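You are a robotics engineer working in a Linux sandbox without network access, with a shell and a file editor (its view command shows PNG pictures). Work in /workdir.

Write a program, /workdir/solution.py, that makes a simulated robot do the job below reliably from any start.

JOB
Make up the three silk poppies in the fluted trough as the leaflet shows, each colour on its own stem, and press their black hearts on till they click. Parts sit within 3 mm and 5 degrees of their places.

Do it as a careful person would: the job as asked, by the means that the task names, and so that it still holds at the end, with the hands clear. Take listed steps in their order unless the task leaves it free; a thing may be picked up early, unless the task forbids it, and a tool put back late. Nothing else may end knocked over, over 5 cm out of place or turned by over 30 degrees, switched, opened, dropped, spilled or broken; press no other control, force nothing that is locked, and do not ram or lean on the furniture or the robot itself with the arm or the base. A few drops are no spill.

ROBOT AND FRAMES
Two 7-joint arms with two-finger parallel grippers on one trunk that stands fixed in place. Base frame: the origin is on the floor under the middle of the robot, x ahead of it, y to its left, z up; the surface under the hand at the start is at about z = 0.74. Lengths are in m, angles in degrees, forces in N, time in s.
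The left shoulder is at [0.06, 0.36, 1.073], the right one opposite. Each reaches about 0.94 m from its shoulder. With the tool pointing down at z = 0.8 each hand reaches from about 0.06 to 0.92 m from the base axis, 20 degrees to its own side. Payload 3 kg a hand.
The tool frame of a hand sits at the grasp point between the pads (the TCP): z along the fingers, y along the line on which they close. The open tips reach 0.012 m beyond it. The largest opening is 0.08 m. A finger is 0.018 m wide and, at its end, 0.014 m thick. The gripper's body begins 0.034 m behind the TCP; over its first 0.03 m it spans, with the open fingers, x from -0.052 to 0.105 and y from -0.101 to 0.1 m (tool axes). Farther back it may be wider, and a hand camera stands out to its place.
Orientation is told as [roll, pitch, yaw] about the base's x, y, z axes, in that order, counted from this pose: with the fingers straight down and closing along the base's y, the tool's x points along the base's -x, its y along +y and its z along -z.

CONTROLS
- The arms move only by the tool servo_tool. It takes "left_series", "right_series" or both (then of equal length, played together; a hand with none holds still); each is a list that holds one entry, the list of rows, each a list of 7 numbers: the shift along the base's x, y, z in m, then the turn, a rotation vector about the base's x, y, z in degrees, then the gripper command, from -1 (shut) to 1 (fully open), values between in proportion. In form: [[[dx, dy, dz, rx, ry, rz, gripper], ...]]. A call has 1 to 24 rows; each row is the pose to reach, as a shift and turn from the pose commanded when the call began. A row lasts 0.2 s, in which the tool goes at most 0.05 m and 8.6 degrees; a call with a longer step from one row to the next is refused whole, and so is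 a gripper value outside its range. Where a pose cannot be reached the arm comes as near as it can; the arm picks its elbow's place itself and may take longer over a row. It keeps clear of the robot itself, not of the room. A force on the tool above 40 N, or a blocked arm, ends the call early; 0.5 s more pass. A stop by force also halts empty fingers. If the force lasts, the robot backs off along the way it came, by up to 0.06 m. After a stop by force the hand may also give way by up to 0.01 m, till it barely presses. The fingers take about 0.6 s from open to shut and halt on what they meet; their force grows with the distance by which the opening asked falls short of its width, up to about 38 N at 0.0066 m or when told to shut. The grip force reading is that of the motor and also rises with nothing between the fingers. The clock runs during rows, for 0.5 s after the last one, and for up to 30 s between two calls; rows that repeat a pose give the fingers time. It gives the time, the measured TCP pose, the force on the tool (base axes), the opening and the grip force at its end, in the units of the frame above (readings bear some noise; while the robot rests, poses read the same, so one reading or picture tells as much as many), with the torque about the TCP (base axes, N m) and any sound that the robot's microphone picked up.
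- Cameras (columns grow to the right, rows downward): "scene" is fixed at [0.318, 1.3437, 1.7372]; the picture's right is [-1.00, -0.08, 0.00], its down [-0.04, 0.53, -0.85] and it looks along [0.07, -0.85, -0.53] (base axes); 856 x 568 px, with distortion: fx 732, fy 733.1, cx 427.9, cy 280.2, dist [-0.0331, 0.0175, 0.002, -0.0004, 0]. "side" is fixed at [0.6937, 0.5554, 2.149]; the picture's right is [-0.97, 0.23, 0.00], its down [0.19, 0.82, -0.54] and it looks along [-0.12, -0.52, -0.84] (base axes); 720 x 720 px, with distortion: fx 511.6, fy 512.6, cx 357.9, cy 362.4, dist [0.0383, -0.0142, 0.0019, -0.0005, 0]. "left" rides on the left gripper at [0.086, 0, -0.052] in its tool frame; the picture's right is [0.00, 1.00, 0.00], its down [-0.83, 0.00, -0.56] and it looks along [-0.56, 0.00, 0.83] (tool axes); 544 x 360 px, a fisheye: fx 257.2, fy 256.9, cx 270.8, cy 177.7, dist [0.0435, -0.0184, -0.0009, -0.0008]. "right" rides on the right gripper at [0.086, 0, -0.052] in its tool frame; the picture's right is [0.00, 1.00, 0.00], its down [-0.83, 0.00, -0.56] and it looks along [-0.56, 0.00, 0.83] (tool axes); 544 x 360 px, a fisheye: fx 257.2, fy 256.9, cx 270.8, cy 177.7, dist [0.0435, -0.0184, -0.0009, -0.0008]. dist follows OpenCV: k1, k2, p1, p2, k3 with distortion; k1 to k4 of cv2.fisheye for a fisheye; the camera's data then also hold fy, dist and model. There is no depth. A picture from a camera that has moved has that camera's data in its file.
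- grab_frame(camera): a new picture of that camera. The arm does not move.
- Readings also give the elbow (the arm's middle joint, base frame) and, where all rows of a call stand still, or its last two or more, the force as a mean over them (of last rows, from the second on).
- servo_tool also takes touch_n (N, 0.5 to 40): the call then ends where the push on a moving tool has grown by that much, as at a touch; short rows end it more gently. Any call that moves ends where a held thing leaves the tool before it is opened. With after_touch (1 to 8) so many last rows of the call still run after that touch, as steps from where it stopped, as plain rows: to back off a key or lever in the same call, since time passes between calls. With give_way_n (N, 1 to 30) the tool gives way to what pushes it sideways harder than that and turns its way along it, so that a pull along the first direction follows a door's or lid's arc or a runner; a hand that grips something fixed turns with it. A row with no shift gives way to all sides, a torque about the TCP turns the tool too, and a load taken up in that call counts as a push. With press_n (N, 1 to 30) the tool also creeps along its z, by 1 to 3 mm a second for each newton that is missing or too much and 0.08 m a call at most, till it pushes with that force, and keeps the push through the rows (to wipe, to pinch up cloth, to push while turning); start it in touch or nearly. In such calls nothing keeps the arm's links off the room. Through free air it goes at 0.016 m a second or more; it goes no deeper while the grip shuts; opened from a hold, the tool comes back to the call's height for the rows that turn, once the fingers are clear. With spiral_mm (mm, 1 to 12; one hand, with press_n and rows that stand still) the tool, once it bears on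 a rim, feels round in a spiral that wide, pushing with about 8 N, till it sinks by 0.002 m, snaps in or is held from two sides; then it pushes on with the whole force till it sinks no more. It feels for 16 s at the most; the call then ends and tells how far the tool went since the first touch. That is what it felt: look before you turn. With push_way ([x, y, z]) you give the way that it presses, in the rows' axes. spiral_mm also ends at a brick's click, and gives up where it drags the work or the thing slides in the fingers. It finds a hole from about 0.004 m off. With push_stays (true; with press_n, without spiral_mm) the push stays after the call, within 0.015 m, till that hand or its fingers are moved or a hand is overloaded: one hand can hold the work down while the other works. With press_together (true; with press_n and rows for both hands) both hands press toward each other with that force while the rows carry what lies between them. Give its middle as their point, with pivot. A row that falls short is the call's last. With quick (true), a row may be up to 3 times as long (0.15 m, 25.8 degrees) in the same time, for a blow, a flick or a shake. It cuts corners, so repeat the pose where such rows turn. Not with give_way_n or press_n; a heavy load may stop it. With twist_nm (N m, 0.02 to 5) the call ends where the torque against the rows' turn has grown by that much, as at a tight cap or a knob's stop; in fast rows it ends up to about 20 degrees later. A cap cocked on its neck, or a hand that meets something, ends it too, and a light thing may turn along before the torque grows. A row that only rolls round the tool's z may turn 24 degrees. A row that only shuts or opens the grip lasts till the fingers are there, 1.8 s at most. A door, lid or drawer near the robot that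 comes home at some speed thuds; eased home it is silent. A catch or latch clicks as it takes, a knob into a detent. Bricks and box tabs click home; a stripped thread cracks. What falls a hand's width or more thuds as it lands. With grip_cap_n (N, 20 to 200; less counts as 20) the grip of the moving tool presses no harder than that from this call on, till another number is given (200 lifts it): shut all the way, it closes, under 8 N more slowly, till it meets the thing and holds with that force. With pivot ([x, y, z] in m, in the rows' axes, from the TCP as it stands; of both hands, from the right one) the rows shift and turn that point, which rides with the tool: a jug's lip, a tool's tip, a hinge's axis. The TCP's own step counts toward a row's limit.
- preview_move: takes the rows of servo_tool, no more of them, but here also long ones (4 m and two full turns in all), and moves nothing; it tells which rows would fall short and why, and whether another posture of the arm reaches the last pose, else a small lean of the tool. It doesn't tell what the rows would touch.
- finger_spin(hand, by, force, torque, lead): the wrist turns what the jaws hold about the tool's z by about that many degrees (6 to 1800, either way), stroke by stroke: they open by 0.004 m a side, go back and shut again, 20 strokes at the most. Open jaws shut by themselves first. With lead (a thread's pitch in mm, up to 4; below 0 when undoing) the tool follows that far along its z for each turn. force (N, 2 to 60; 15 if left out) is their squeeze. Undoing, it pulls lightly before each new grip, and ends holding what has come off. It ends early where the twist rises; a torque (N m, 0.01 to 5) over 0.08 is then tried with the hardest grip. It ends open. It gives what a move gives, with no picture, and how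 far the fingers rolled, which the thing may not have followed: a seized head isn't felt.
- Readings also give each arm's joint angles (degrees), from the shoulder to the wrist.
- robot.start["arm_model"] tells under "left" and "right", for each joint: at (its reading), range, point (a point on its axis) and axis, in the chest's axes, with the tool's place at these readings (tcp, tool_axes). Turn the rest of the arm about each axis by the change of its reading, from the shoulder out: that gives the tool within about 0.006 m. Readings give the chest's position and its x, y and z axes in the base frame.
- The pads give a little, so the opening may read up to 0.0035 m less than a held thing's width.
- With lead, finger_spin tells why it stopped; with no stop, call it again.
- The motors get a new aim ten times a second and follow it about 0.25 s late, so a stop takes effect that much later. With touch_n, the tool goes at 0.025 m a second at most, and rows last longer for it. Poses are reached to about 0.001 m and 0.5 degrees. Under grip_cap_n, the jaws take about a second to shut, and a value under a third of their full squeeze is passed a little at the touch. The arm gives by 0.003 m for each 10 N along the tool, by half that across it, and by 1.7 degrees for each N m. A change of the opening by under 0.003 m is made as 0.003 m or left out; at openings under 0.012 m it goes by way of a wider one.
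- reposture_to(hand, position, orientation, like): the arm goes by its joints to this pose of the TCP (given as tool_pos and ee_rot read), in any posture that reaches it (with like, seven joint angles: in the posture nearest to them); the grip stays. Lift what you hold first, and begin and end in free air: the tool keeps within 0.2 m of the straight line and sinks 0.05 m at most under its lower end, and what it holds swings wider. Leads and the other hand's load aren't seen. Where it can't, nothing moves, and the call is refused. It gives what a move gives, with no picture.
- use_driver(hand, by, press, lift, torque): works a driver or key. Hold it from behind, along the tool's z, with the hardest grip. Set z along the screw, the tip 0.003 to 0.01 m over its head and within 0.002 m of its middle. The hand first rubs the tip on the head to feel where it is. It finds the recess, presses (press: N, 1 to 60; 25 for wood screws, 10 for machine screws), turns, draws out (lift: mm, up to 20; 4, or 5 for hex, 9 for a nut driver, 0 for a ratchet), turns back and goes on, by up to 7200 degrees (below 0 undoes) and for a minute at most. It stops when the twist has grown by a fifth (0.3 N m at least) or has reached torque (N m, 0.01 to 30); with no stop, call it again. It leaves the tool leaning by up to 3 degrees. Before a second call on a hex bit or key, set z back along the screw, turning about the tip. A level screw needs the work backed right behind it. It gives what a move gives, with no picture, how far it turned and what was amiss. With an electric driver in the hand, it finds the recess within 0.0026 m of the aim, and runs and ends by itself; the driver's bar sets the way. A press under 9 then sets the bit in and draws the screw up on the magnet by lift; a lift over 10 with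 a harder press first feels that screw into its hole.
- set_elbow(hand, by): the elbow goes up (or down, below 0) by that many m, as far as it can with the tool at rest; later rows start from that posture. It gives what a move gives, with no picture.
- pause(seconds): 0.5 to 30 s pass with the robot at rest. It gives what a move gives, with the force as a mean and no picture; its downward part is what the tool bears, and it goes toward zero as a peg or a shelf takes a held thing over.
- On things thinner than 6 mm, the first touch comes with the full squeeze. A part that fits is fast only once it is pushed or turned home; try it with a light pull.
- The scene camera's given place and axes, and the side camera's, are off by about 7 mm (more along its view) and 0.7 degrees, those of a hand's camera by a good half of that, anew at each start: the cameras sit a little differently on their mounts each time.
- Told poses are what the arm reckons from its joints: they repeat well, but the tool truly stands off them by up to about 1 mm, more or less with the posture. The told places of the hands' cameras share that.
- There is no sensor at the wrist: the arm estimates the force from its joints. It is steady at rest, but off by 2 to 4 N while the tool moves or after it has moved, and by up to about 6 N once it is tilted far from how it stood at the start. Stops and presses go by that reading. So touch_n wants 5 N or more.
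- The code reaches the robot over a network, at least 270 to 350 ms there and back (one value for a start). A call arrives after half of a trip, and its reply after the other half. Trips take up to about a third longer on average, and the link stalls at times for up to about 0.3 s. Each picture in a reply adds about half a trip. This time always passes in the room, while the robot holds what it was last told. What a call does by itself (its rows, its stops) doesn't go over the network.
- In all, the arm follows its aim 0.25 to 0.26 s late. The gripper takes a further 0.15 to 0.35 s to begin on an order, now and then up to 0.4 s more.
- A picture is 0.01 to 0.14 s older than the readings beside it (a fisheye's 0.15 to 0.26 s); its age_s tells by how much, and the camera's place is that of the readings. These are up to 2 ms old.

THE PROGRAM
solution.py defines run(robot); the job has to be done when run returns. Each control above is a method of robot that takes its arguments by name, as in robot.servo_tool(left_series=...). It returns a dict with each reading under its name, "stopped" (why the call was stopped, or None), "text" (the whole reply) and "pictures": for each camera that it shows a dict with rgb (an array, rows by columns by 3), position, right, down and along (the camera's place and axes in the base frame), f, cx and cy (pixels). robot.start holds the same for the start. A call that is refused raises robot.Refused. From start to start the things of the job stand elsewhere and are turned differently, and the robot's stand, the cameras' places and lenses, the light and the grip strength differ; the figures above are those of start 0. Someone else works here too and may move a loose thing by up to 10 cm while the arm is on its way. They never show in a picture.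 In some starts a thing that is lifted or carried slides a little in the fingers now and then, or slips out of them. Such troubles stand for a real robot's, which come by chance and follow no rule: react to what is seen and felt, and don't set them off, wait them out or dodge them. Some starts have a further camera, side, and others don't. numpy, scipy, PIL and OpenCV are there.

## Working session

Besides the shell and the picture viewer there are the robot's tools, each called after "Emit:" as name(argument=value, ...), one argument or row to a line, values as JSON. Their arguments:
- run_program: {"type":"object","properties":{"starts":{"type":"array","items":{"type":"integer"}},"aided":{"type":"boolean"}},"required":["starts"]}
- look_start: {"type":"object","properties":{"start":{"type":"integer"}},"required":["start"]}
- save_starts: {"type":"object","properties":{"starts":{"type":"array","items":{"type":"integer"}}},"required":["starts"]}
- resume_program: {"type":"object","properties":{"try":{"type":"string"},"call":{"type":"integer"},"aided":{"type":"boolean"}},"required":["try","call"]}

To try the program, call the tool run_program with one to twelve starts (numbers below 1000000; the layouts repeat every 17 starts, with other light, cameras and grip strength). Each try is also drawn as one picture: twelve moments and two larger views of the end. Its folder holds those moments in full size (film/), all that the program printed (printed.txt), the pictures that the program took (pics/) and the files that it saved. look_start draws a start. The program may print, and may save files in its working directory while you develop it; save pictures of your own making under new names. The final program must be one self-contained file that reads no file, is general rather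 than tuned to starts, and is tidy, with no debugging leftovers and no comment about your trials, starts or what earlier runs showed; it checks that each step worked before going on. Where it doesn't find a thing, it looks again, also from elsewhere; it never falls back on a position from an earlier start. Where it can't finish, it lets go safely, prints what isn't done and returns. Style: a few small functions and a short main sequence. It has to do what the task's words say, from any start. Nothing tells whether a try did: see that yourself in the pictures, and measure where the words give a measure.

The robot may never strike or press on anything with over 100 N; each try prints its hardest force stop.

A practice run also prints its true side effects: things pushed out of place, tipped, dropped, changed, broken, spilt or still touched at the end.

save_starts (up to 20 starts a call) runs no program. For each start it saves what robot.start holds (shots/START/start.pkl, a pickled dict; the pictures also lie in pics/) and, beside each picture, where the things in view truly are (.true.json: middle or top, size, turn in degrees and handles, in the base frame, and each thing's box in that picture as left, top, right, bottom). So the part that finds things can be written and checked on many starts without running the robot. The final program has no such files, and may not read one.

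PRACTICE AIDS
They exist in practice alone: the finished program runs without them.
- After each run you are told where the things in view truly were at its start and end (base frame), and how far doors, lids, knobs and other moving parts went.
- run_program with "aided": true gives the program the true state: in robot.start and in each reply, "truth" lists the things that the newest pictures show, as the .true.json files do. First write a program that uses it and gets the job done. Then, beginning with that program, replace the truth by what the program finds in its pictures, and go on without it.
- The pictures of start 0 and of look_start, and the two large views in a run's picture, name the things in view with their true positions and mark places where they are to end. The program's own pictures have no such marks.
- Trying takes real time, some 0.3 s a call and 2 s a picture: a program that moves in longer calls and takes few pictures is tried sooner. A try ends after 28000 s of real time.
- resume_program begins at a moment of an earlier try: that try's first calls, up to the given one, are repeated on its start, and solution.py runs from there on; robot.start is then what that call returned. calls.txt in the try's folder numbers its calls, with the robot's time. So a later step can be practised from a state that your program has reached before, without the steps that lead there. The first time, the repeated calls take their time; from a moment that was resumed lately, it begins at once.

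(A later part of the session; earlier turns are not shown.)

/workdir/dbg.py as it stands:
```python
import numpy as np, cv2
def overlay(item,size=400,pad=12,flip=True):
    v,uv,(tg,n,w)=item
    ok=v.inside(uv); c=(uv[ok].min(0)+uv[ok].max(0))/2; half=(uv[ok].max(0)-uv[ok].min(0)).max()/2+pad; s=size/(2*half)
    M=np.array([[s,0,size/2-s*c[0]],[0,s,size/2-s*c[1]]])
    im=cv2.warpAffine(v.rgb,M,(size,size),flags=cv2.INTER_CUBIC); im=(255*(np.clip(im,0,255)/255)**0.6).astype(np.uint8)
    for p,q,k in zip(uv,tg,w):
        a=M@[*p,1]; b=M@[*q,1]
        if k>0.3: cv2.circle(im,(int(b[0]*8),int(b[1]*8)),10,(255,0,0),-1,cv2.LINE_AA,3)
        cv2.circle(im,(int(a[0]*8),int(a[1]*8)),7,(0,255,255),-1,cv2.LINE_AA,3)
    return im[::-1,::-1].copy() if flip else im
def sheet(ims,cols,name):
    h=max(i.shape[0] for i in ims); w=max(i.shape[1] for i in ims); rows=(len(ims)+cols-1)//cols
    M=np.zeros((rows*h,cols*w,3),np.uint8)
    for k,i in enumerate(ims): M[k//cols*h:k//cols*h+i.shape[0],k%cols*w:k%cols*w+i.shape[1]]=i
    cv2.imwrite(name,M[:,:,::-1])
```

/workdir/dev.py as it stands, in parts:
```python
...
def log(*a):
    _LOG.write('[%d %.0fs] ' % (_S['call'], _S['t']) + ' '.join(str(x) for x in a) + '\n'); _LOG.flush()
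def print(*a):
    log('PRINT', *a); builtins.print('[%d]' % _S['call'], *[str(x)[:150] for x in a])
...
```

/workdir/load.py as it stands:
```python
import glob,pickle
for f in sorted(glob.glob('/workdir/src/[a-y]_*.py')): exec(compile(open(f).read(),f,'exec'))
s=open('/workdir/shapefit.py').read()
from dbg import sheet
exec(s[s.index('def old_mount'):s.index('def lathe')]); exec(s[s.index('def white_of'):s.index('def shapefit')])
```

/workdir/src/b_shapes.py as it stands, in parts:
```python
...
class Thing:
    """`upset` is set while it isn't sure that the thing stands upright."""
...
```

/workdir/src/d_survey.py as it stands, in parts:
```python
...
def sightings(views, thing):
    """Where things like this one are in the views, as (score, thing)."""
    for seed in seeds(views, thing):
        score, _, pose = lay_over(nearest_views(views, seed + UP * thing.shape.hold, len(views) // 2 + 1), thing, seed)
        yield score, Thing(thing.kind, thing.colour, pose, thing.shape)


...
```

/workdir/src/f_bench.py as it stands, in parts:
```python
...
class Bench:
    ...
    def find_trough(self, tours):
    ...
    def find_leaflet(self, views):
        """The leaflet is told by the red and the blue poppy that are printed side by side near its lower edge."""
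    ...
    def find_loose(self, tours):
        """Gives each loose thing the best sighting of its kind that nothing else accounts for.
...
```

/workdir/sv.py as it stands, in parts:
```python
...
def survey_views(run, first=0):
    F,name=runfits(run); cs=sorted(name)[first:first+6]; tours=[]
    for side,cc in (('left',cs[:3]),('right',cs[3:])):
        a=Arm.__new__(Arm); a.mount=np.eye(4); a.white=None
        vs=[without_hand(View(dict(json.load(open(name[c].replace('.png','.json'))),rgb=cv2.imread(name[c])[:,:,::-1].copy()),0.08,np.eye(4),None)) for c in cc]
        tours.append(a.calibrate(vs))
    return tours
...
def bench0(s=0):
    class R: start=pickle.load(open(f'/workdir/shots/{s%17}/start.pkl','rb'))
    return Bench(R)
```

```bash
cd /workdir && cat src/j_job* dev.py x6.py st.py sv.py simplan.py
```

```text
# ---------------------------------------------------------------- the job

def lift_clear(bench):
    """Frees the hands after a mishap and lifts them a little."""
    for arm in bench.arms:
        if arm.held and not arm.grips(arm.held):
            arm.held.upset, arm.held = True, None
        if not arm.held and arm.gap == 0:
            arm.go(gap=arm.read("finger_gap") + 0.014)
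        if arm.pose[2, 3] < 1:
            away = UP if abs(tilt_of(arm.pose)) < 42 or arm.held else -arm.pose[:3, 2]
            arm.go(arm.within(shifted(arm.pose, away * 0.05)), step=0.015)


def persist(bench, name, action, *arguments, attempts=12):
    """Tries an action till it works, looking the bench over again after each mishap; tells whether it did."""
    for attempt in range(attempts):
        try:
            if bench.mishap:
                lift_clear(bench)
                survey(bench, (0.04, 0, -0.04)[attempt % 3])
            bench.mishap = False
            action(bench, *arguments)
            return True
        except (Trouble, bench.robot.Refused) as trouble:
            bench.mishap = True
            print(f"{name}: {trouble}")
    print(f"Not done: {name}.")
    return False


def next_parts(bench, flower, step):
    """The things from which the flower's next part is to be taken: those that stand, or else one that may have fallen over.
    If there is room to right that one, it is taken up at once."""
    things = bench.in_sight(*flower.needs(step))
    if not all(thing.upset for thing in things):
        return [thing for thing in things if not thing.upset]
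    thing = min(things, key=lambda thing: (bench.doubts(thing), thing.shape.fall))
    examine(bench, thing)
    if thing.upset and choose_righting(bench, thing)[0] > TIGHT:
        pick_fallen(bench, thing)
    return [thing]


def carry(bench, flower, step):
    """Takes the flower's next part one leg of its way: to its place, or to where it can be gripped better."""
    things = [bench.holder().held] if bench.holder() else next_parts(bench, flower, step)
    goal, found = ways(bench, flower, things[0])
    if not bench.holder():
        if goal:
            make_room(bench, lambda: [goal_site(bench, flower, things[0]).rooms(bench.arms).max()], found[0][2].max())
        pick(bench, things, found)
    arm = bench.holder()
    part = arm.held
    if put(bench, arm, [way for way in found if not (arm.doubt and way[0] is goal)] or found) is goal:
        flower.arm, part.shape, part.upset = arm, SHAPES[part.kind], False
        flower.parts.append(part)


def mount(bench, flower, step):
    """Brings a part to its place, and looks whether it has stayed there."""
    for _ in range(7):
        if not flower.has(step):
            carry(bench, flower, step)
    if not flower.has(step):
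        raise Trouble("no grip will do")
    if next(seat_views(bench, flower, flower.parts[-1]), None) is None:
        flower.parts.pop().upset = True
        raise Trouble("it has not stayed in its place")


def align(bench, flower):
    """Turns the part that went on last the way that the leaflet shows. Leaves lie too low for the hand, but turn with the stem."""
    part = flower.parts[-1]
    for _ in range(6):
        turn = find_turn(bench, flower, part)
        if abs(turn) <= ASKEW[part.kind]:
            return
        turn_part(bench, site_on(bench, flower, flower.parts[0] if part.kind == "leaves" else part), np.clip(turn, -30, 30))
    raise Trouble(f"the {part} will not stay turned")


def assemble(bench):
    """Follows the leaflet's steps. A part can still creep round on its stem, so it is turned just before the next goes on."""
    for step, flower in itertools.product(STEPS, bench.flowers):
        if flower.parts and flower.parts[-1].kind in ASKEW:
            persist(bench, f"turning the {flower.parts[-1].kind} of the {flower}", align, flower, attempts=2)
        if not persist(bench, f"the {step} of the {flower}", mount, flower, step):
            print("Not done: the parts that come after it.")
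            return


def finish(bench, flower):
    """Presses the heart on. The stem has play in its hole and the leaves on the stem, so after that the poppy may have
    to be drawn upright, and its leaves pushed back round; where a push falls short, the next goes farther."""
    turn, farther = 0, 0
    for _ in range(12):
        lean = find_lean(bench, flower)
        upright = np.linalg.norm(lean) < LEAN
        if not (flower.clicked and upright):
            press_heart(bench, flower, lean * (not upright))
        elif abs(wanted := find_turn(bench, flower, flower.parts[1])) > ASKEW["leaves"] + 1:
            turn, farther = wanted, farther + 0.7 * np.clip(wanted * np.sign(turn), -9, 9)
            push_leaves(bench, flower, turn, np.clip(farther, -12, 15))
        else:
            return
    raise Trouble("it is not quite straight" if flower.clicked else "its heart has not clicked")


def slide_home(bench):
    """Slides the trough back to where it stood."""
    for _ in range(4):
        if bench.home is not None and np.linalg.norm(shift := (bench.home - bench.trough.pose)[:3, 3]) > 0.012:
            slide(bench, shift)


def withdraw(bench):
    """Leaves nothing in the hands and takes them clear."""
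    lift_clear(bench)
    if arm := bench.holder():
        put(bench, arm, ways_aside(bench, arm.held))
    for arm in bench.arms:
        travel(bench, arm, rest_pose(arm))


def run(robot):
    bench = Bench(robot)
    if persist(bench, "looking over the bench", survey):
        assemble(bench)
        persist(bench, "sliding the trough back", slide_home, attempts=3)
        for flower in 2 * [flower for flower in bench.flowers if flower.has("heart")]:
            persist(bench, f"finishing the {flower}", finish, flower, attempts=3)
    persist(bench, "taking the hands clear", withdraw)


# ======== DEV TAIL (not in the final file)
import pickle, time, traceback, builtins
_LOG = open('log.txt', 'w'); _FITS = []; _TRUTH = {}; _STATES = {}; _S = dict(call=0, robot=None, t=0, pecks=[], bench=None)
def log(*a):
    _LOG.write('[%d %.0fs] ' % (_S['call'], _S['t']) + ' '.join(str(x) for x in a) + '\n'); _LOG.flush()
def print(*a):
    log('PRINT', *a); builtins.print('[%d]' % _S['call'], *[str(x)[:150] for x in a])
def _r(x, k=1): return np.round(np.asarray(x, float), k).tolist()
def _p(pose): return '%s y%.1f l%.1f' % (_r(pose[:3, 3] * 1000), yaw_of(pose), np.degrees(np.arccos(np.clip(pose[2, 2], -1, 1))))
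class _Robot:
    def __init__(s, r): s.r = r; s.start = r.start; s.Refused = r.Refused
    def __getattr__(s, name):
        def f(**k):
            if time.time() - _S['t0'] > 3900: raise RuntimeError('dev watchdog')
            _S['call'] += 1; rep = getattr(s.r, name)(**k); _S['t'] = rep.get('time', _S['t'])
            for p in rep.get('pictures', {}).values(): p['call'] = _S['call']
            if name == 'grab_frame' and rep.get('truth'): _TRUTH[_S['call']] = rep['truth']
            heard = [l for l in rep['text'].split('\n') if 'heard' in l]
            if rep.get('stopped') or heard: log('   !', rep.get('stopped'), heard, rep.get('left_ft_force'), rep.get('right_ft_force'))
            if name == 'set_elbow': log('   elbow', k['hand'])
            return rep
        return f
_fit = fit
def _att(t):
    al = [SHAPES[t.kind], *FALLEN.get(t.kind, []), *(f.righted for f in FALLEN.get(t.kind, []))]
    return al.index(t.shape)
def fit(views, thing, pose, spread, *a):
    out, share = _fit(views, thing, pose, spread, *a)
    caller = traceback.extract_stack(limit=5); names = [c.name for c in caller]
    if 'sightings' not in names:
        vs = []
        for v in views:
            d = {k: x for k, x in v.__dict__.items() if k not in ('rgb', 'tints', 'clear', 'picture')}
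            d['picture'] = {k: x for k, x in v.picture.items() if k != 'rgb'}; d['clear'] = cv2.imencode('.png', v.clear)[1]; vs.append(d)
        _FITS.append(dict(call=_S['call'], who=[n for n in names[:-1] if n[0] != '<' and n != 'best_fit'][-1], views=vs, kind=thing.kind, att=_att(thing), colour=thing.colour, pose=pose, spread=spread, out=out, share=share, args=a))
    return out, share
def _wrap(name, before=None, after=None):
    f = globals()[name]
    def g(*a, **k):
        st = before(*a, **k) if before else None
        out = f(*a, **k)
        if after: after(st, out, *a, **k)
        return out
    g.__name__ = name; globals()[name] = g
def _hands(b): return ' '.join('%s h%.0f t%.0f' % (a.side, heading_of(a.pose), tilt_of(a.pose)) for a in b.arms if a.pose[0, 3] > 0.6)
def _lev(arm): return tool_frame((0, 0, 0), 0, tilt_of(arm.pose)) @ arm.grip
def _lp(P): return '%s rot%s' % (_r(P[:3, 3] * 1000), _r(Rotation.from_matrix(P[:3, :3]).as_euler('zyx', degrees=True)[::-1]))
def _state(b):
    th = lambda t: (t.kind, t.colour, None if t.pose is None else t.pose.copy(), _att(t), t.upset)
    return dict(large=[th(t) for t in (b.trough, b.rack, b.leaflet)], loose=[th(t) for t in b.loose], flowers=[[th(t) for t in f.parts] for f in b.flowers],
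                mirages=list(b.mirages), chest=_r(b.robot.start['chest position'], 4), arms=[(a.mount, a.white, a.held and b.loose.index(a.held)) for a in b.arms])
_wrap('survey', lambda b, *a: _STATES.update({_S['call']: _state(b)}), lambda st, out, b, *a: log('SURVEY trough', _p(b.trough.pose), '|', '; '.join('%s %s' % (t, None if t.pose is None else _p(t.pose) + (' A%d' % _att(t) if t.upset else '')) for t in b.loose)))
_wrap('locate', lambda v, t, *a, **k: t.pose.copy(), lambda st, out, v, t, *a, **k: log('  locate', t, len(v), _p(out), 'd', _r((out - st)[:3, 3] * 1000), 'share %.2f' % max(f['share'] for f in _FITS[-5:] if f['kind'] == t.kind and f['call'] == _S['call'])))
_wrap('feel_grip', lambda arm, *a, **k: _lev(arm), lambda st, out, arm, v, *a, **k: log('  grip', arm.held, len(v), _lp(_lev(arm)), 'd', _r((_lev(arm) - st)[:3, 3] * 1000), 'share %.2f gap %.1f sag %.1f' % (out or 0, 1000 * arm.read('finger_gap'), 1000 * arm.sag)))
def _ch(name):
    def after(st, out, *a):
        if 'make_room' not in [c.name for c in traceback.extract_stack(limit=6)]:
            log(name, out[1].thing, out[2].side, _p(out[1].pose), 'h%.0f t%.0f room %.0f score %.1f' % (heading_of(out[3]), tilt_of(out[3]), out[1].room(out[2], out[3]), out[0]))
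    return after
_wrap('choose_grip', None, _ch('PICK')); _wrap('choose_righting', None, _ch('RIGHT')); _wrap('choose_fetch', None, _ch('FETCH')); _wrap('choose_view', None, _ch('VIEW'))
_wrap('examine', None, lambda st, out, b, t: (log(' EXAMINE', t, _p(t.pose), [x.shape for x in attitudes(t)].index(t.shape)), _S['pecks'].append('E%d' % [x.shape for x in attitudes(t)].index(t.shape))))
_wrap('slide', lambda b, sh: (log('SLIDE', _r(1000 * sh), (lambda r, a, t: (r, a and a.side, a and (heading_of(t), tilt_of(t))))(*choose_trough_grip(b, sh))), _S['pecks'].append('SLIDE')), None)
_wrap('choose_drop', None, lambda st, out, arm, *a: log(' DROP', _p(out[1]), 'h%.0f t%.0f room %.0f' % (heading_of(T := out[1] @ np.linalg.inv(arm.grip)), tilt_of(T), out[0].room(arm, T))))
def _pk(st, out, arm, tool, *a):
    n = _S.pop('lags', 0); d = tuple(_r(a[1][n - 1])) if out else None
    log('  PECK', arm.held, d); _S['pecks'].append(arm.held.kind[:2] + ('' if d == (0, 0) else 'X' if d is None else '(%g,%g)' % d))
_wrap('peck', lambda *a: _S.pop('lags', 0), _pk)
_lag = Arm.lag
def _l(s): x = _lag(s); _S['lags'] = _S.get('lags', 0) + 1; log('   lag %.1f F' % (x * 1000), s.read('ft_force').tolist()); return x
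Arm.lag = _l
_sv = seat_views
def seat_views(b, f, part):
    log('  SEAT?', part)
    for yaw in _sv(b, f, part):
        log('  SEAT', part, 'dz %.1f' % (1000 * (_FITS[-1]['out'][2, 3] - f.seat(part.kind))), 'share %.2f' % max(x['share'] for x in _FITS[-5:] if x['call'] == _S['call']), 'yaw err %.1f' % wrap(yaw - b.leaflet_yaw(part), part.shape.spin or 1))
        yield yaw
_wrap('turn_part', None, lambda st, out, b, site, angle: (log('  TWIST', site.thing, _r(angle), _hands(b)), _S['pecks'].append('T%d' % angle)))
_wrap('press_heart', None, lambda st, out, b, f, lean: (log('  PRESS', f.clicked, _r(1000 * lean), _hands(b)), _S['pecks'].append('CLICK' if f.clicked else 'NOCLICK')))
_wrap('find_lean', None, lambda st, out, b, f: (log('  LEAN', f, d := _r(1000 * out[:2])), _S['pecks'].append('L%.0f' % np.hypot(*d))))
_wrap('push_leaves', None, lambda st, out, b, f, turn, more: (log('  PUSH', f, _r(turn), _r(more)), _S['pecks'].append('P%d' % turn)))
_wrap('set_down', None, lambda st, out, *a: _S['pecks'].append('_'))
def _judge(r):
    r.grab_frame(camera='scene'); last = _TRUTH[max(_TRUTH)]; last = last['things'] if isinstance(last, dict) else last
    tr = [t for t in last if 'trough' in t['name']][0]; out = []
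    for stem, colour, along in FLOWERS:
        hole = place(frame(tr['centre'], tr['yaw']), (along, 0, 0)); s = colour[0] + ':'
        for name, turn, spin in (('leaf', 25, 180), ('ring', 0, 72), ('cup', 36, 72)):
            on = [t for t in last if name in t['name'] and t['centre'][2] > 0.8 and np.hypot(*(t['centre'] - hole)[:2]) < 0.012]
            s += '%+d' % wrap(on[0]['yaw'] - tr['yaw'] - turn, spin) if on else '?'
        out.append(s + (' d%.0f' % (1000 * np.hypot(*(on[0]['centre'] - hole)[:2])) if on else ''))
    builtins.print('JUDGE', *out)
_run = run
def run(robot):
    t0 = _S['t0'] = time.time()
    try:
        _run(r := _Robot(robot))
        if _TRUTH: _judge(r)
    except Exception: builtins.print(traceback.format_exc()[-1500:]); log(traceback.format_exc())
    finally:
        pickle.dump(_FITS, open('fits.pkl', 'wb')); pickle.dump((_TRUTH, _STATES), open('truth.pkl', 'wb')); builtins.print('calls', _S['call'], 'sim', _S['t'], 'real %.0f' % (time.time() - t0), ' '.join(_S['pecks']))
_arrive = Arm.arrive; _D = dict(rng=None, todo=None)
def _arr(s, *stops, **k):
    if _D['rng'] is None:
        _D['rng'] = np.random.default_rng(int(abs(s.robot.start['right_tool_pos'][0] * 1e4 + s.robot.start['left_tool_pos'][1] * 1e6)))
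        _D['todo'] = {k: int(_D['rng'].integers(0, 3)) for k in STEPS}; _D['todo']['stem'] = -1
    names = [c.name for c in traceback.extract_stack(limit=8)]
    if s.held and not s.held.upset and 'aim' in names and 'steer' in names and np.linalg.norm((stops[-1] - s.pose)[:2, 3]) > 0.11:
        kind = s.held.kind.split()[-1]
        if _D['todo'][kind] == 0:
            _D['todo'][kind] = -1; poses = s.path(stops, 0.035); at = poses[int(len(poses) * _D['rng'].uniform(0.2, 0.85))]
            s.go(*poses[:[p is at for p in poses].index(True) + 1]); s.go(gap=s.read('finger_gap') + 0.006); s.go(gap=0)
            log('LETGO', s.held, _p(s.pose)); _S['pecks'].append('<%s>' % kind)
            raise Trouble('let go')
        _D['todo'][kind] -= 1
    return _arrive(s, *stops, **k)
Arm.arrive = _arr
_fin = finish
def finish(*a): pass
def assemble(bench):
    dead = []
    for step, flower in itertools.product(STEPS, bench.flowers):
        if flower not in dead and not persist(bench, f"{step} {flower.colour}", mount, flower, step, attempts=7):
            dead.append(flower); _S['pecks'].append('DEAD')
    return True
_print = print
def print(*a):
    log('PRINT', *a)
    if 'let go' not in a[0]: builtins.print('[%d]' % _S['call'], str(a[0])[:80].replace('the ', ''))
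from sv import *
def load_truth(run): return pickle.load(open(f'/workdir/runs/{run}/truth.pkl','rb'))
def truth_at(T,c):
    t=T[c]; return t['things'] if isinstance(t,dict) else t
def bench_at(run,call):
    T,S=load_truth(run); c=max(k for k in S if k<=call); s=S[c]; b=bench0(int(run.split('start')[1]))
    def th(x):
        t=Thing(x[0],x[1],x[2]); t.shape=[SHAPES[x[0]],*FALLEN.get(x[0],[]),*(f.righted for f in FALLEN.get(x[0],[]))][x[3]]; t.upset=x[4]; return t
    b.trough,b.rack,b.leaflet=map(th,s['large']); b.parts=list(map(th,s['loose'])); b.mirages=s['mirages']
    for f,p in zip(b.flowers,s['flowers']): f.parts=list(map(th,p)); b.parts+=f.parts
    for a,(m,w,h) in zip(b.arms,s['arms']): a.mount,a.white=m,w
    b.call=c; return b
def tours_after(run,b):
    F,name=runfits(run); cs=[c for c in sorted(name) if c>b.call][:6]; tours=[]
    for a,cc in zip(b.arms,(cs[:3],cs[3:])):
        tours.append([without_hand(View(dict(json.load(open(name[c].replace('.png','.json'))),rgb=cv2.imread(name[c])[:,:,::-1].copy()),0.08,a.mount,a.white)) for c in cc])
    return tours,cs
from vf import *
import json
def survey_views(run, first=0):
    F,name=runfits(run); cs=sorted(name)[first:first+6]; tours=[]
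    for side,cc in (('left',cs[:3]),('right',cs[3:])):
        a=Arm.__new__(Arm); a.mount=np.eye(4); a.white=None
        vs=[without_hand(View(dict(json.load(open(name[c].replace('.png','.json'))),rgb=cv2.imread(name[c])[:,:,::-1].copy()),0.08,np.eye(4),None)) for c in cc]
        tours.append(a.calibrate(vs))
    return tours
def triang(obs):
    from scipy.optimize import least_squares
    r=least_squares(lambda p:np.concatenate([v.project(p[None])[0]-uv for v,uv in obs]),[0.9,0,0.8]); return r.x,np.abs(r.fun).max()
def old_views(run):
    e=pickle.load(open(f'/workdir/runs/{run}/e.pkl','rb')); tours=[]
    for side in ('left','right'):
        a=Arm.__new__(Arm); a.mount=np.eye(4); a.white=None
        tours.append(a.calibrate([without_hand(View(p,0.08,np.eye(4),None)) for p in e[side]]))
    return tours
def bench0(s=0):
    class R: start=pickle.load(open(f'/workdir/shots/{s%17}/start.pkl','rb'))
    return Bench(R)
from load import *
import time,sys
from lay import things
NAMES={'leaves':'leaf pair','calyx':'flower calyx','ring':'wide petal ring','cup':'small petal cup'}
def true_bench(s):
    class R: start=pickle.load(open(f'shots/{s}/start.pkl','rb'))
    b=Bench(R); T=things(s); t=[t for t in T if 'trough' in t['name']][0]; b.trough.pose=frame((*t['centre'][:2],TABLE),t['yaw'])
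    b.leaflet.pose=pickle.load(open('leaflets.pkl','rb'))[s]
    rng=np.random.default_rng(s); T=[T[i] for i in rng.permutation(len(T))]
    for th in b.loose:
        if th.kind=='heart': continue
        t=[t for t in T if t['name']==NAMES.get(th.kind,th.kind)][0]; T.remove(t); th.pose=frame((*t['centre'][:2],t['foot_top_z'][0]),t['yaw'])
    b.find_rack(); return b
def sim(s,b=None):
    b=b or true_bench(s); out=''; t0=time.time()
    for step in STEPS[:-1]:
        out+=' | '+step[:2]
        for f in b.flowers:
            for leg in range(3):
                c=[t for t in b.loose if (t.kind,t.colour)==f.needs(step)] if leg==0 else [th]
                try:
                    goal,found=ways(b,f,c[0]); site,arm,tool=choose_grip(b,c,found); th=site.thing
                    arm.held=th; arm.grip=np.linalg.inv(tool)@th.pose; to,pose=choose_drop(arm,found); t2=pose@np.linalg.inv(arm.grip); arm.held=None
                except Trouble as e: th=c[0]; out+=' !!(%.2f,%.2f)'%tuple(th.pose[:2,3]); b.arms[0].held=b.arms[1].held=None; to=goal; pose=goal.pose
                else: out+=('>' if leg else ' ')+'%s%.0f,%.0f'%(arm.side[0],site.room(arm,tool),to.room(arm,t2))
                th.pose=pose
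                if to is goal: break
            if step!='stem': th.pose=frame((*f.top()[:2],f.seat(th.kind)),yaw_of(pose))
            f.parts.append(th)
    print(s,round(time.time()-t0),out,flush=True)
if __name__=='__main__':
    for s in sys.argv[1:]: sim(int(s))
```

```bash
cd /workdir && ls runs | tail -16; ls runs/047_start370; cat load.py vf.py lay.py | head -80; grep SURVEY runs/047_start370/log.txt | head -1
```

```text
045_start358
046_start358
047_start370
047_start371
047_start372
047_start373
047_start374
047_start375
047_start376
047_start377
047_start378
047_start379
047_start380
047_start381
048_start376
049_start371
calls.txt
film
film.png
fits.pkl
log.txt
pics
printed.txt
solution.py
truth.pkl
import glob,pickle
for f in sorted(glob.glob('/workdir/src/[a-y]_*.py')): exec(compile(open(f).read(),f,'exec'))
s=open('/workdir/shapefit.py').read()
from dbg import sheet
exec(s[s.index('def old_mount'):s.index('def lathe')]); exec(s[s.index('def white_of'):s.index('def shapefit')])
from load import *
import sys,os,re
def runfits(run):
    d=glob.glob('/workdir/runs/%s*'%run)[0] if not os.path.isdir('/workdir/runs/'+run) else '/workdir/runs/'+run
    calls=[int(l.split()[0]) for l in open(d+'/calls.txt') if 'grab_frame' in l]
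    pics=sorted([p for p in glob.glob(d+'/pics/*.png') if not os.path.basename(p).startswith('000')],key=lambda p:int(os.path.basename(p).split('_')[0]))
    if len(pics)<len(calls):
        off=len(open(d+'/calls.txt').readlines())-int(re.search(r'calls (\d+)',open(d+'/printed.txt').read())[1]); calls=[c-off for c in calls if c>off]
    name=dict(zip(calls,pics)); F=pickle.load(open(d+'/fits.pkl','rb'))
    def mk(dd):
        v=View.__new__(View); v.__dict__.update(dd); v.picture=dict(dd['picture']); v.picture['rgb']=cv2.imread(name[v.picture['call']])[:,:,::-1].copy()
        v.rgb=v.picture['rgb'].astype(np.float32); v.tints={}; v.clear=cv2.imdecode(dd['clear'],0); return v
    for f in F: f['get']=(lambda f=f:[mk(x) for x in f['views']])
    return F,name
if __name__=='__main__':
    F,name=runfits(sys.argv[1]); ims=[]; size=int(os.environ.get('SZ',400))
    for a in sys.argv[2:]:
        if a=='list':
            for i,f in enumerate(F): print(i,f['call'],f['who'],f['kind'],[v['picture'].get('call') for v in f['views']],round(f['share'],2))
        elif a[0]=='p': ims.append((255*(cv2.imread(name[int(a[1:])])[::-1,::-1,::-1]/255)**0.6).astype(np.uint8))
        else:
            f=F[int(a)]
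            for v in f['get'](): ims.append(show(v,[SHAPES[f['kind']],*FALLEN.get(f['kind'],[]),*(x.righted for x in FALLEN.get(f['kind'],[]))][f.get('att',0)],f['out'],f['colour'],size))
    if ims: sheet(ims,min(len(ims),int(os.environ.get('COLS',3))),'v/o.png')
import json,glob,pickle,sys
import numpy as np
def things(s):
    best={}
    for f in glob.glob(f'shots/{s}/pics/*.true.json'):
        for t in json.load(open(f))['things']:
            best[(t['name'],tuple(t['centre']))]=t
    return sorted(best.values(),key=lambda t:t['name'])
if __name__=='__main__':
  for s in range(17):
    st=pickle.load(open(f'shots/{s}/start.pkl','rb'))
    print('---',s,st['left_tool_pos'],st['right_tool_pos'],st['left_ee_rot'],st['chest position'],list(st['pictures']), np.round(st['pictures']['scene']['position'],2), st['pictures']['left']['rgb'].shape, st['pictures']['left']['f'])
    d={}
    for t in things(s):
        d.setdefault(t['name'],[]).append('(%.3f %.3f y%d%s)'%(t['centre'][0],t['centre'][1],t['yaw'],' t%d'%t['tilt'] if t['tilt'] else ''))
    print('; '.join(k+': '+''.join(v) for k,v in d.items()), set(t['foot_top_z'][0] for t in things(s)))
[13 16s] SURVEY trough [755.4, -41.7, 740.0] y-94.3 l0.0 | green medium stem [860.5, 251.6, 743.6] y0.0 l1.8; green long stem [860.3, 303.6, 743.6] y0.0 l2.0; green short stem [859.1, 199.8, 743.5] y0.0 l0.1; green leaves [841.2, 89.2, 740.1] y86.3 l0.0; green leaves [837.4, 370.4, 739.6] y4.4 l0.0; green leaves [794.7, 187.5, 739.5] y146.1 l0.0; green calyx [678.8, 257.1, 739.5] y0.9 l0.0; green calyx [614.3, 221.8, 739.7] y0.3 l0.0; green calyx [647.8, 152.1, 739.6] y-0.1 l0.0; blue ring [801.7, -227.6, 739.9] y63.9 l0.0; cream ring [895.7, -448.4, 740.3] y12.8 l0.0; red ring [797.0, -307.1, 740.1] y59.3 l0.0; blue cup [759.0,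 -377.8, 739.6] y16.6 l0.0; cream cup [651.7, -214.2, 739.5] y51.9 l0.0; red cup [712.7, -462.8, 739.9] y37.7 l0.0; black heart [676.0, 357.7, 739.7] y-0.8 l0.0; black heart [575.2, 161.0, 739.5] y-0.8 l0.0; black heart [686.8, 120.2, 739.6] y-0.6 l0.0
```

```bash
cd /workdir && cat > t32.py <<'E'
from sv import *
import re,time
for run in sys.argv[1:]:
    t0=time.process_time(); tours=survey_views(run); b=bench0(int(run.split('start')[1]))
    b.find_trough(tours); b.find_leaflet(tours[0]+tours[1]); b.find_loose(tours)
    line=[l for l in open(f'runs/{run}/log.txt') if 'SURVEY' in l][0]
    old=[(m[0],np.array(eval(m[1]))/1000) for m in re.findall(r'[|;] (\w+ [\w ]+?) (\[[^\]]*\])',line)]
    out=[]
    for t in b.loose:
        if t.pose is None: out.append(f'{t} NONE'); continue
        d=min(np.linalg.norm((p-t.pose[:3,3])[:2]) for n,p in old if n==str(t))
        if d>0.003 or t.upset: out.append(f'{t} d{1000*d:.0f} up{t.upset} {np.round(t.pose[:2,3],3)}')
    print(run,len(old),'%.0fs'%(time.process_time()-t0),out,flush=True)
E
export OMP_NUM_THREADS=1; (python3 t32.py 047_start37{0,1,2,3,4,5} > o1.txt 2>&1 &) ; timeout 500 python3 t32.py 047_start37{6,7,8,9} 047_start38{0,1} > o2.txt 2>&1; sleep 5; cat o1.txt o2.txt
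```

```text
047_start370 18 14s []
047_start371 18 14s ['green short stem d86 upFalse [0.93  0.249]', 'green leaves d19 upTrue [0.881 0.069]', 'green calyx d4 upFalse [0.604 0.074]', 'green calyx d5 upFalse [0.681 0.303]', 'blue ring d6 upFalse [ 0.855 -0.15 ]', 'cream ring d11 upFalse [ 0.752 -0.459]', 'red ring d5 upFalse [ 0.767 -0.319]', 'blue cup d7 upFalse [ 0.787 -0.224]', 'cream cup d4 upFalse [ 0.604 -0.197]', 'red cup d10 upFalse [ 0.57  -0.425]', 'black heart d4 upFalse [0.563 0.134]']
047_start372 18 13s []
047_start373 18 14s []
047_start374 18 14s ['green short stem d4 upFalse [0.859 0.196]']
047_start375 18 13s []
047_start376 18 13s ['green short stem d7 upFalse [0.853 0.197]']
047_start377 18 14s ['cream cup d0 upTrue [ 0.608 -0.114]']
047_start378 18 13s []
047_start379 18 14s []
047_start380 18 13s []
047_start381 18 14s ['cream cup d3 upFalse [ 0.663 -0.232]']
```

```bash
cd /workdir && for s in 371 374 376 377; do grep SURVEY runs/047_start$s/log.txt | head -1 | cut -c1-1100; done; ls runs/047_start371/pics | head -30; head -16 runs/047_start371/calls.txt | cut -c1-100; python3 lay.py 2>/dev/null| grep -A1 -E '^--- (14|0|2) ' | cut -c1-900
```

```text
[18 27s] SURVEY trough [729.8, -52.6, 740.0] y-101.9 l0.0 | green medium stem [860.6, 249.2, 743.7] y0.0 l2.0; green long stem [863.5, 299.4, 744.3] y0.0 l1.4; green short stem [860.9, 197.1, 743.4] y0.0 l0.3; green leaves [866.5, 82.0, 740.1] y140.3 l0.0; green leaves [778.5, 282.5, 738.9] y2.6 l0.0; green leaves [743.8, 204.2, 739.0] y132.5 l0.0; green calyx [784.8, 107.6, 739.3] y-0.6 l0.0; green calyx [686.9, 302.8, 739.6] y-0.5 l0.0; green calyx [607.4, 73.6, 739.8] y0.7 l0.0; blue ring [860.4, -152.6, 740.5] y63.3 l0.0; cream ring [752.9, -448.3, 740.1] y0.0 l0.0; red ring [770.8, -322.2, 740.2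] y7.7 l0.0; blue cup [782.7, -219.0, 739.8] y-2.7 l0.0; cream cup [606.8, -193.9, 739.9] y58.9 l0.0; red cup [575.5, -417.7, 739.2] y1.9 l0.0; black heart [566.7, 134.5, 739.7] y-1.4 l0.0; black heart [621.7, 178.3, 739.2] y0.6 l0.0; black heart [600.8, 230.4, 739.2] y-0.2 l0.0
[13 17s] SURVEY trough [753.8, -52.5, 740.0] y-70.9 l0.0 | green medium stem [858.0, 252.2, 743.9] y0.0 l1.8; green long stem [858.3, 299.6, 744.0] y0.0 l1.7; green short stem [859.0, 200.5, 743.7] y0.0 l0.5; green leaves [849.9, 372.2, 739.9] y27.9 l0.0; green leaves [784.0, 254.6, 739.2] y130.7 l0.0; green leaves [800.8, 162.2, 739.5] y115.2 l0.0; green calyx [684.6, 235.2, 739.7] y0.1 l0.0; green calyx [641.2, 235.7, 739.7] y0.0 l0.0; green calyx [643.5, 32.3, 739.6] y-1.2 l0.0; blue ring [883.1, -151.8, 739.7] y35.1 l0.0; cream ring [772.1, -329.5, 739.7] y14.2 l0.0; red ring [871.5, -282.0, 739.6] y-1.2 l0.0; blue cup [580.3, -314.7, 739.7] y63.8 l0.0; cream cup [624.6, -242.4, 739.3] y14.0 l0.0; red cup [780.3, -439.2, 739.4] y13.5 l0.0; black heart [555.5, 31.7, 739.8] y-1.5 l0.0; black heart [641.2, 363.8, 740.0] y0.4 l0.0; black heart [644.3, 143.7, 739.4] y0.2 l0.0
[13 18s] SURVEY trough [777.1, -34.6, 740.0] y-91.2 l0.0 | green medium stem [860.6, 249.3, 743.7] y0.0 l1.6; green long stem [860.6, 301.6, 743.9] y0.0 l1.9; green short stem [859.7, 197.6, 743.7] y0.0 l0.3; green leaves [872.8, 379.7, 739.6] y-3.2 l0.0; green leaves [799.9, 158.3, 739.7] y118.8 l0.0; green leaves [744.7, 274.5, 739.8] y-4.9 l0.0; green calyx [803.9, 258.1, 739.9] y-0.6 l0.0; green calyx [588.7, 167.0, 739.3] y-0.7 l0.0; green calyx [708.4, 179.4, 739.7] y0.4 l0.0; blue ring [766.7, -204.9, 739.2] y60.6 l0.0; cream ring [786.4, -446.7, 740.7] y14.2 l0.0; red ring [835.1, -311.4, 739.2] y-0.6 l0.0; blue cup [666.1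, -282.9, 739.8] y8.9 l0.0; cream cup [620.3, -137.7, 740.5] y26.0 l0.0; red cup [670.2, -435.9, 738.8] y28.5 l0.0; black heart [568.2, 252.5, 740.0] y0.8 l0.0; black heart [582.8, 216.9, 739.9] y0.4 l0.0; black heart [624.9, 49.4, 739.9] y-0.3 l0.0
[13 20s] SURVEY trough [731.5, -48.0, 740.0] y-101.8 l0.0 | green medium stem [859.5, 248.6, 743.7] y0.0 l1.7; green long stem [859.7, 300.8, 743.8] y0.0 l1.9; green short stem [859.3, 196.8, 743.4] y0.0 l0.1; green leaves [659.1, 345.7, 740.0] y5.4 l0.0; green leaves [758.5, 158.2, 739.6] y117.1 l0.0; green leaves [752.9, 243.8, 739.6] y165.8 l0.0; green calyx [673.7, 179.2, 739.6] y0.5 l0.0; green calyx [628.6, 176.8, 739.5] y-0.4 l0.0; green calyx [770.7, 301.1, 739.5] y-0.4 l0.0; blue ring [779.8, -241.5, 740.0] y37.3 l0.0; cream ring [839.9, -450.9, 740.2] y10.2 l0.0; red ring [821.5, -333.2, 739.9] y-0.4 l0.0; blue cup [657.6, -304.0, 739.9] y36.3 l0.0; cream cup [607.8, -113.5, 739.3] y0.6 l0.0 A0; red cup [611.0, -380.4, 739.9] y12.3 l0.0; black heart [583.6, 252.9, 739.8] y0.1 l0.0; black heart [599.2, 119.0, 739.6] y2.5 l0.0; black heart [669.7, 120.4, 739.6] y1.4 l0.0
000_left.json
000_left.png
000_right.json
000_right.png
000_scene.json
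000_scene.png
000_side.json
000_side.png
003_left.json
003_left.png
006_left.json
006_left.png
010_left.json
010_left.png
013_left.json
013_left.png
015_left.json
015_left.png
018_right.json
018_right.png
020_right.json
020_right.png
022_right.json
022_right.png
026_left.json
026_left.png
028_left.json
028_left.png
030_left.json
030_left.png
1 2.1 s servo_tool
2 5.0 s servo_tool
3 5.3 s grab_frame
4 8.2 s servo_tool
5 8.5 s grab_frame
6 10.6 s servo_tool
7 13.5 s servo_tool
8 13.8 s grab_frame
9 15.9 s servo_tool
10 16.3 s grab_frame
11 18.3 s servo_tool
12 18.7 s grab_frame
13 22.0 s servo_tool
14 22.4 s grab_frame
15 24.5 s servo_tool
16 24.9 s grab_frame
--- 0 [0.4936, 0.3059, 1.0054] [0.5513, -0.2557, 1.0463] [0.0, 0.0, 0.0] [0.0001, -0.0, 1.0728] ['scene', 'right', 'left', 'side'] [0.32 1.34 1.74] (360, 544, 3) 257.2
flower calyx: (0.645 0.033 y-36)(0.642 0.237 y-45)(0.686 0.237 y-30); fluted trough: (0.754 -0.054 y-71); leaf pair: (0.802 0.160 y-65)(0.784 0.252 y-49)(0.851 0.370 y28); long stem: (0.860 0.299 y-90 t2); medium stem: (0.860 0.247 y-90 t2); short stem: (0.860 0.198 y-90); small petal cup: (0.784 -0.439 y-49)(0.626 -0.242 y-56)(0.582 -0.315 y-9); wide petal ring: (0.875 -0.280 y-72)(0.774 -0.328 y-58)(0.882 -0.156 y-39) {0.74, 0.744}
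--
--- 2 [0.6498, 0.2387, 1.0311] [0.5152, -0.1335, 1.096] [0.0, 0.0, -0.1] [0.0001, -0.0, 1.0732] ['scene', 'right', 'left', 'side'] [ 0.2  -2.38  1.44] (360, 544, 3) 257.2
flower calyx: (0.709 0.180 y-92)(0.589 0.167 y-13)(0.811 0.260 y-11); fluted trough: (0.777 -0.034 y-91); leaf pair: (0.800 0.159 y-62)(0.745 0.275 y-5)(0.873 0.380 y-3); long stem: (0.860 0.299 y-90 t2); medium stem: (0.860 0.247 y-90 t2); short stem: (0.860 0.198 y-90); small petal cup: (0.672 -0.437 y-42)(0.622 -0.138 y-49)(0.666 -0.284 y6); wide petal ring: (0.840 -0.313 y-72)(0.785 -0.446 y-54)(0.770 -0.206 y-11) {0.74, 0.744}
--
--- 14 [0.4898, 0.2695, 1.0778] [0.5685, -0.1796, 1.0394] [0.0, 0.1, 0.0] [-0.0, 0.0, 1.0731] ['scene', 'right', 'left', 'side'] [0.03 1.06 1.21] (360, 544, 3) 257.2
flower calyx: (0.604 0.075 y-36)(0.787 0.108 y-30)(0.682 0.304 y-5); fluted trough: (0.727 -0.051 y-102); leaf pair: (0.862 0.083 y-40)(0.744 0.205 y-48)(0.779 0.283 y3); long stem: (0.860 0.299 y-90 t2); medium stem: (0.860 0.247 y-90 t2); short stem: (0.860 0.198 y-90); small petal cup: (0.572 -0.418 y-70)(0.604 -0.194 y-16)(0.780 -0.218 y-2); wide petal ring: (0.767 -0.321 y-65)(0.749 -0.447 y0)(0.856 -0.151 y-7) {0.74, 0.744}
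```

```bash
cd /workdir && head -5 runs/047_start371/log.txt | cut -c1-200; diff bak/src_ctx11a/d_survey.py src/d_survey.py; cat > t33.py <<'E'
from sv import *
run=sys.argv[1]; tours=survey_views(run); b=bench0(int(run.split('start')[1]))
for views in tours:
  for k in ('short stem','medium stem','long stem'):
    for s,t in sightings(views,Thing(k,'green')):
        if s>0.25: print(k,round(s,2),np.round(1000*t.pose[:3,3],1),np.round(np.degrees(t.pose[:2,2]),1))
E
OMP_NUM_THREADS=1 python3 t33.py 047_start376
```

```text
[6 11s] PRINT looking over the bench: the left arm fell short
[18 27s] SURVEY trough [729.8, -52.6, 740.0] y-101.9 l0.0 | green medium stem [860.6, 249.2, 743.7] y0.0 l2.0; green long stem [863.5, 299.4, 744.3] y0.0 l1.4; green short stem [860.9, 197.1, 743.4] y
[30 56s] SURVEY trough [729.8, -52.6, 740.0] y-101.9 l0.0 | green medium stem [861.0, 249.0, 743.7] y0.0 l1.8; green long stem [861.1, 301.2, 743.7] y0.0 l1.9; green short stem [860.3, 197.5, 743.5] y
[30 56s] PICK green medium stem left [861.0, 249.0, 743.7] y0.0 l1.8 h40 t20 room 17 score 20.9
[36 77s]   locate green medium stem 3 [861.7, 251.0, 742.6] y0.0 l1.7 d [0.7, 1.9, -1.1] share 0.89
51c51
< def nearest_views(views, point, count=2):
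---
> def nearest_views(views, point, count):
83c83
<     if "stem" in thing.kind and not shape.turn:
---
>     if thing.is_stem(lying=False):
88a89,101
> def likeness(views, thing, pose):
>     """How well the thing shows at this pose (0 to 1): by its outline and, where that says too little, by its top."""
>     score = search(views, thing, [pose], grid(0, 1))[1]
>     if thing.kind == "heart":
>         return 0.7 * score + 0.3 * crowned(views, thing, pose)
>     return (score + ends_at_top(views, thing, pose)) / 2 if thing.is_stem(lying=False) else score
> 
> 
> def either_way(thing, pose):
>     """A thing that lies on its side looks much the same the other way round."""
>     return [pose, turned(pose, 180 * pose[:3, 2], place(pose, thing.shape.middle))] if thing.shape.spin == 360 else [pose]
> 
> 
90c103,104
<     """The pose in which the thing, standing or lying near the seed, best matches the views, and how well."""
---
>     """The pose in which the thing, standing or lying about the seed, best matches the views, as (likeness, share, pose).
>     A stem may lie with any part of it at the seed, and with one end up on something."""
93,98c107,113
<     pose, _ = search(views, thing, spins(frame(seed), shape.spin, step), shifts)
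<     for _ in range(2 if is_stem and shape.turn else 0):
<         pose, _ = fit(views, thing, pose, (3, 3, 0, 0, 0, 3), (4, 2))
<         pose, _ = search(views, thing, spins(pose, 360, 180), np.outer(np.arange(-0.11, 0.11, 0.002), pose[:3, 0]))
<     pose, share = fit(views, thing, pose, (3, 3, 1, 2, 2, 0) if is_stem and not shape.turn else (3, 3, 1, 0, 0, 8), (3, 2, 1.5))
<     return pose, search(views, thing, [pose], grid(0, 1))[1], share
---
>     pose, _ = search(views, thing, [pose @ frame(-shape.middle * (1, 1, 0)) for pose in spins(frame(seed), shape.spin, step)], shifts)
>     spread = (3, 3, 1, 2, 2, 0) if thing.is_stem(lying=False) else (3, 3, 5, 3, 3, 3) if is_stem else (3, 3, 1, 0, 0, 8)
>     for _ in range(2 * thing.is_stem(lying=True)):
>         pose, _ = fit(views, thing, pose, spread, (6, 3, 2))
>         pose, _ = search(views, thing, [pose], np.outer(np.arange(-0.11, 0.11, 0.002), pose[:3, 0]))
>     fits = [fit(views, thing, pose, spread, (3, 2, 1.5)) for pose in either_way(thing, pose)]
>     return max(((likeness(views, thing, pose), share, pose) for pose, share in fits), key=lambda result: result[0] + result[1])
104,108c119
<         pose, score, _ = lay_over(nearest_views(views, seed + UP * thing.shape.hold), thing, seed)
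<         if thing.kind == "heart":
<             score = 0.7 * score + 0.3 * crowned(views, thing, pose)
<         elif "stem" in thing.kind and not thing.shape.turn:
<             score = (score + ends_at_top(views, thing, pose)) / 2
---
>         score, _, pose = lay_over(nearest_views(views, seed + UP * thing.shape.hold, len(views) // 2 + 1), thing, seed)
short stem 0.86 [859.7 197.6 743.7] [0.2 0.3]
short stem 0.37 [860.8 249.1 744.4] [ 0.5 -1.6]
short stem 0.37 [860.5 301.7 744.4] [ 0.3 -1.9]
short stem 0.33 [808.4 267.4 744.1] [-0.4  0.3]
short stem 0.61 [1043.2  250.   744. ] [-1.2 -1.3]
medium stem 0.29 [859.5 197.5 744. ] [0.3 0.3]
medium stem 0.9 [860.6 249.3 743.7] [ 0.  -1.6]
medium stem 0.41 [860.3 301.5 744.6] [ 0.4 -1.8]
medium stem 0.31 [1043.9  249.7  744. ] [-1.6 -1.1]
long stem 0.34 [860.1 249.2 744.1] [ 0.3 -1.5]
long stem 0.92 [860.6 301.6 743.9] [-0.  -1.9]
long stem 0.26 [1043.9  249.7  743.9] [-1.5 -1.1]
short stem 0.89 [852.5 196.6 743.6] [ 0.4 -0.4]
short stem 0.38 [852.8 248.3 744.4] [ 1.4 -1. ]
short stem 0.38 [851.9 299.2 744.3] [ 1.5 -1. ]
short stem 0.58 [1025.   463.9  744.1] [ 0.5 -1.4]
short stem 0.42 [1030.9  543.9  743.9] [ 1.3 -0.7]
medium stem 0.31 [852.6 196.7 744. ] [ 0.2 -0.5]
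medium stem 0.9 [851.9 247.7 743.9] [ 0.7 -1.9]
medium stem 0.43 [851.4 299.  744.5] [ 1.5 -1.3]
medium stem 0.33 [1025.2  464.   744. ] [ 0.4 -1.6]
medium stem 0.37 [794.4 154.  743.9] [0.5 0. ]
long stem 0.27 [852.8 196.8 744. ] [1.  0.3]
long stem 0.33 [851.4 247.1 744.1] [ 1.1 -1.4]
long stem 0.88 [851.2 298.8 744.2] [ 0.5 -2.4]
long stem 0.28 [1026.3  464.8  744.1] [ 0.  -1.7]
```

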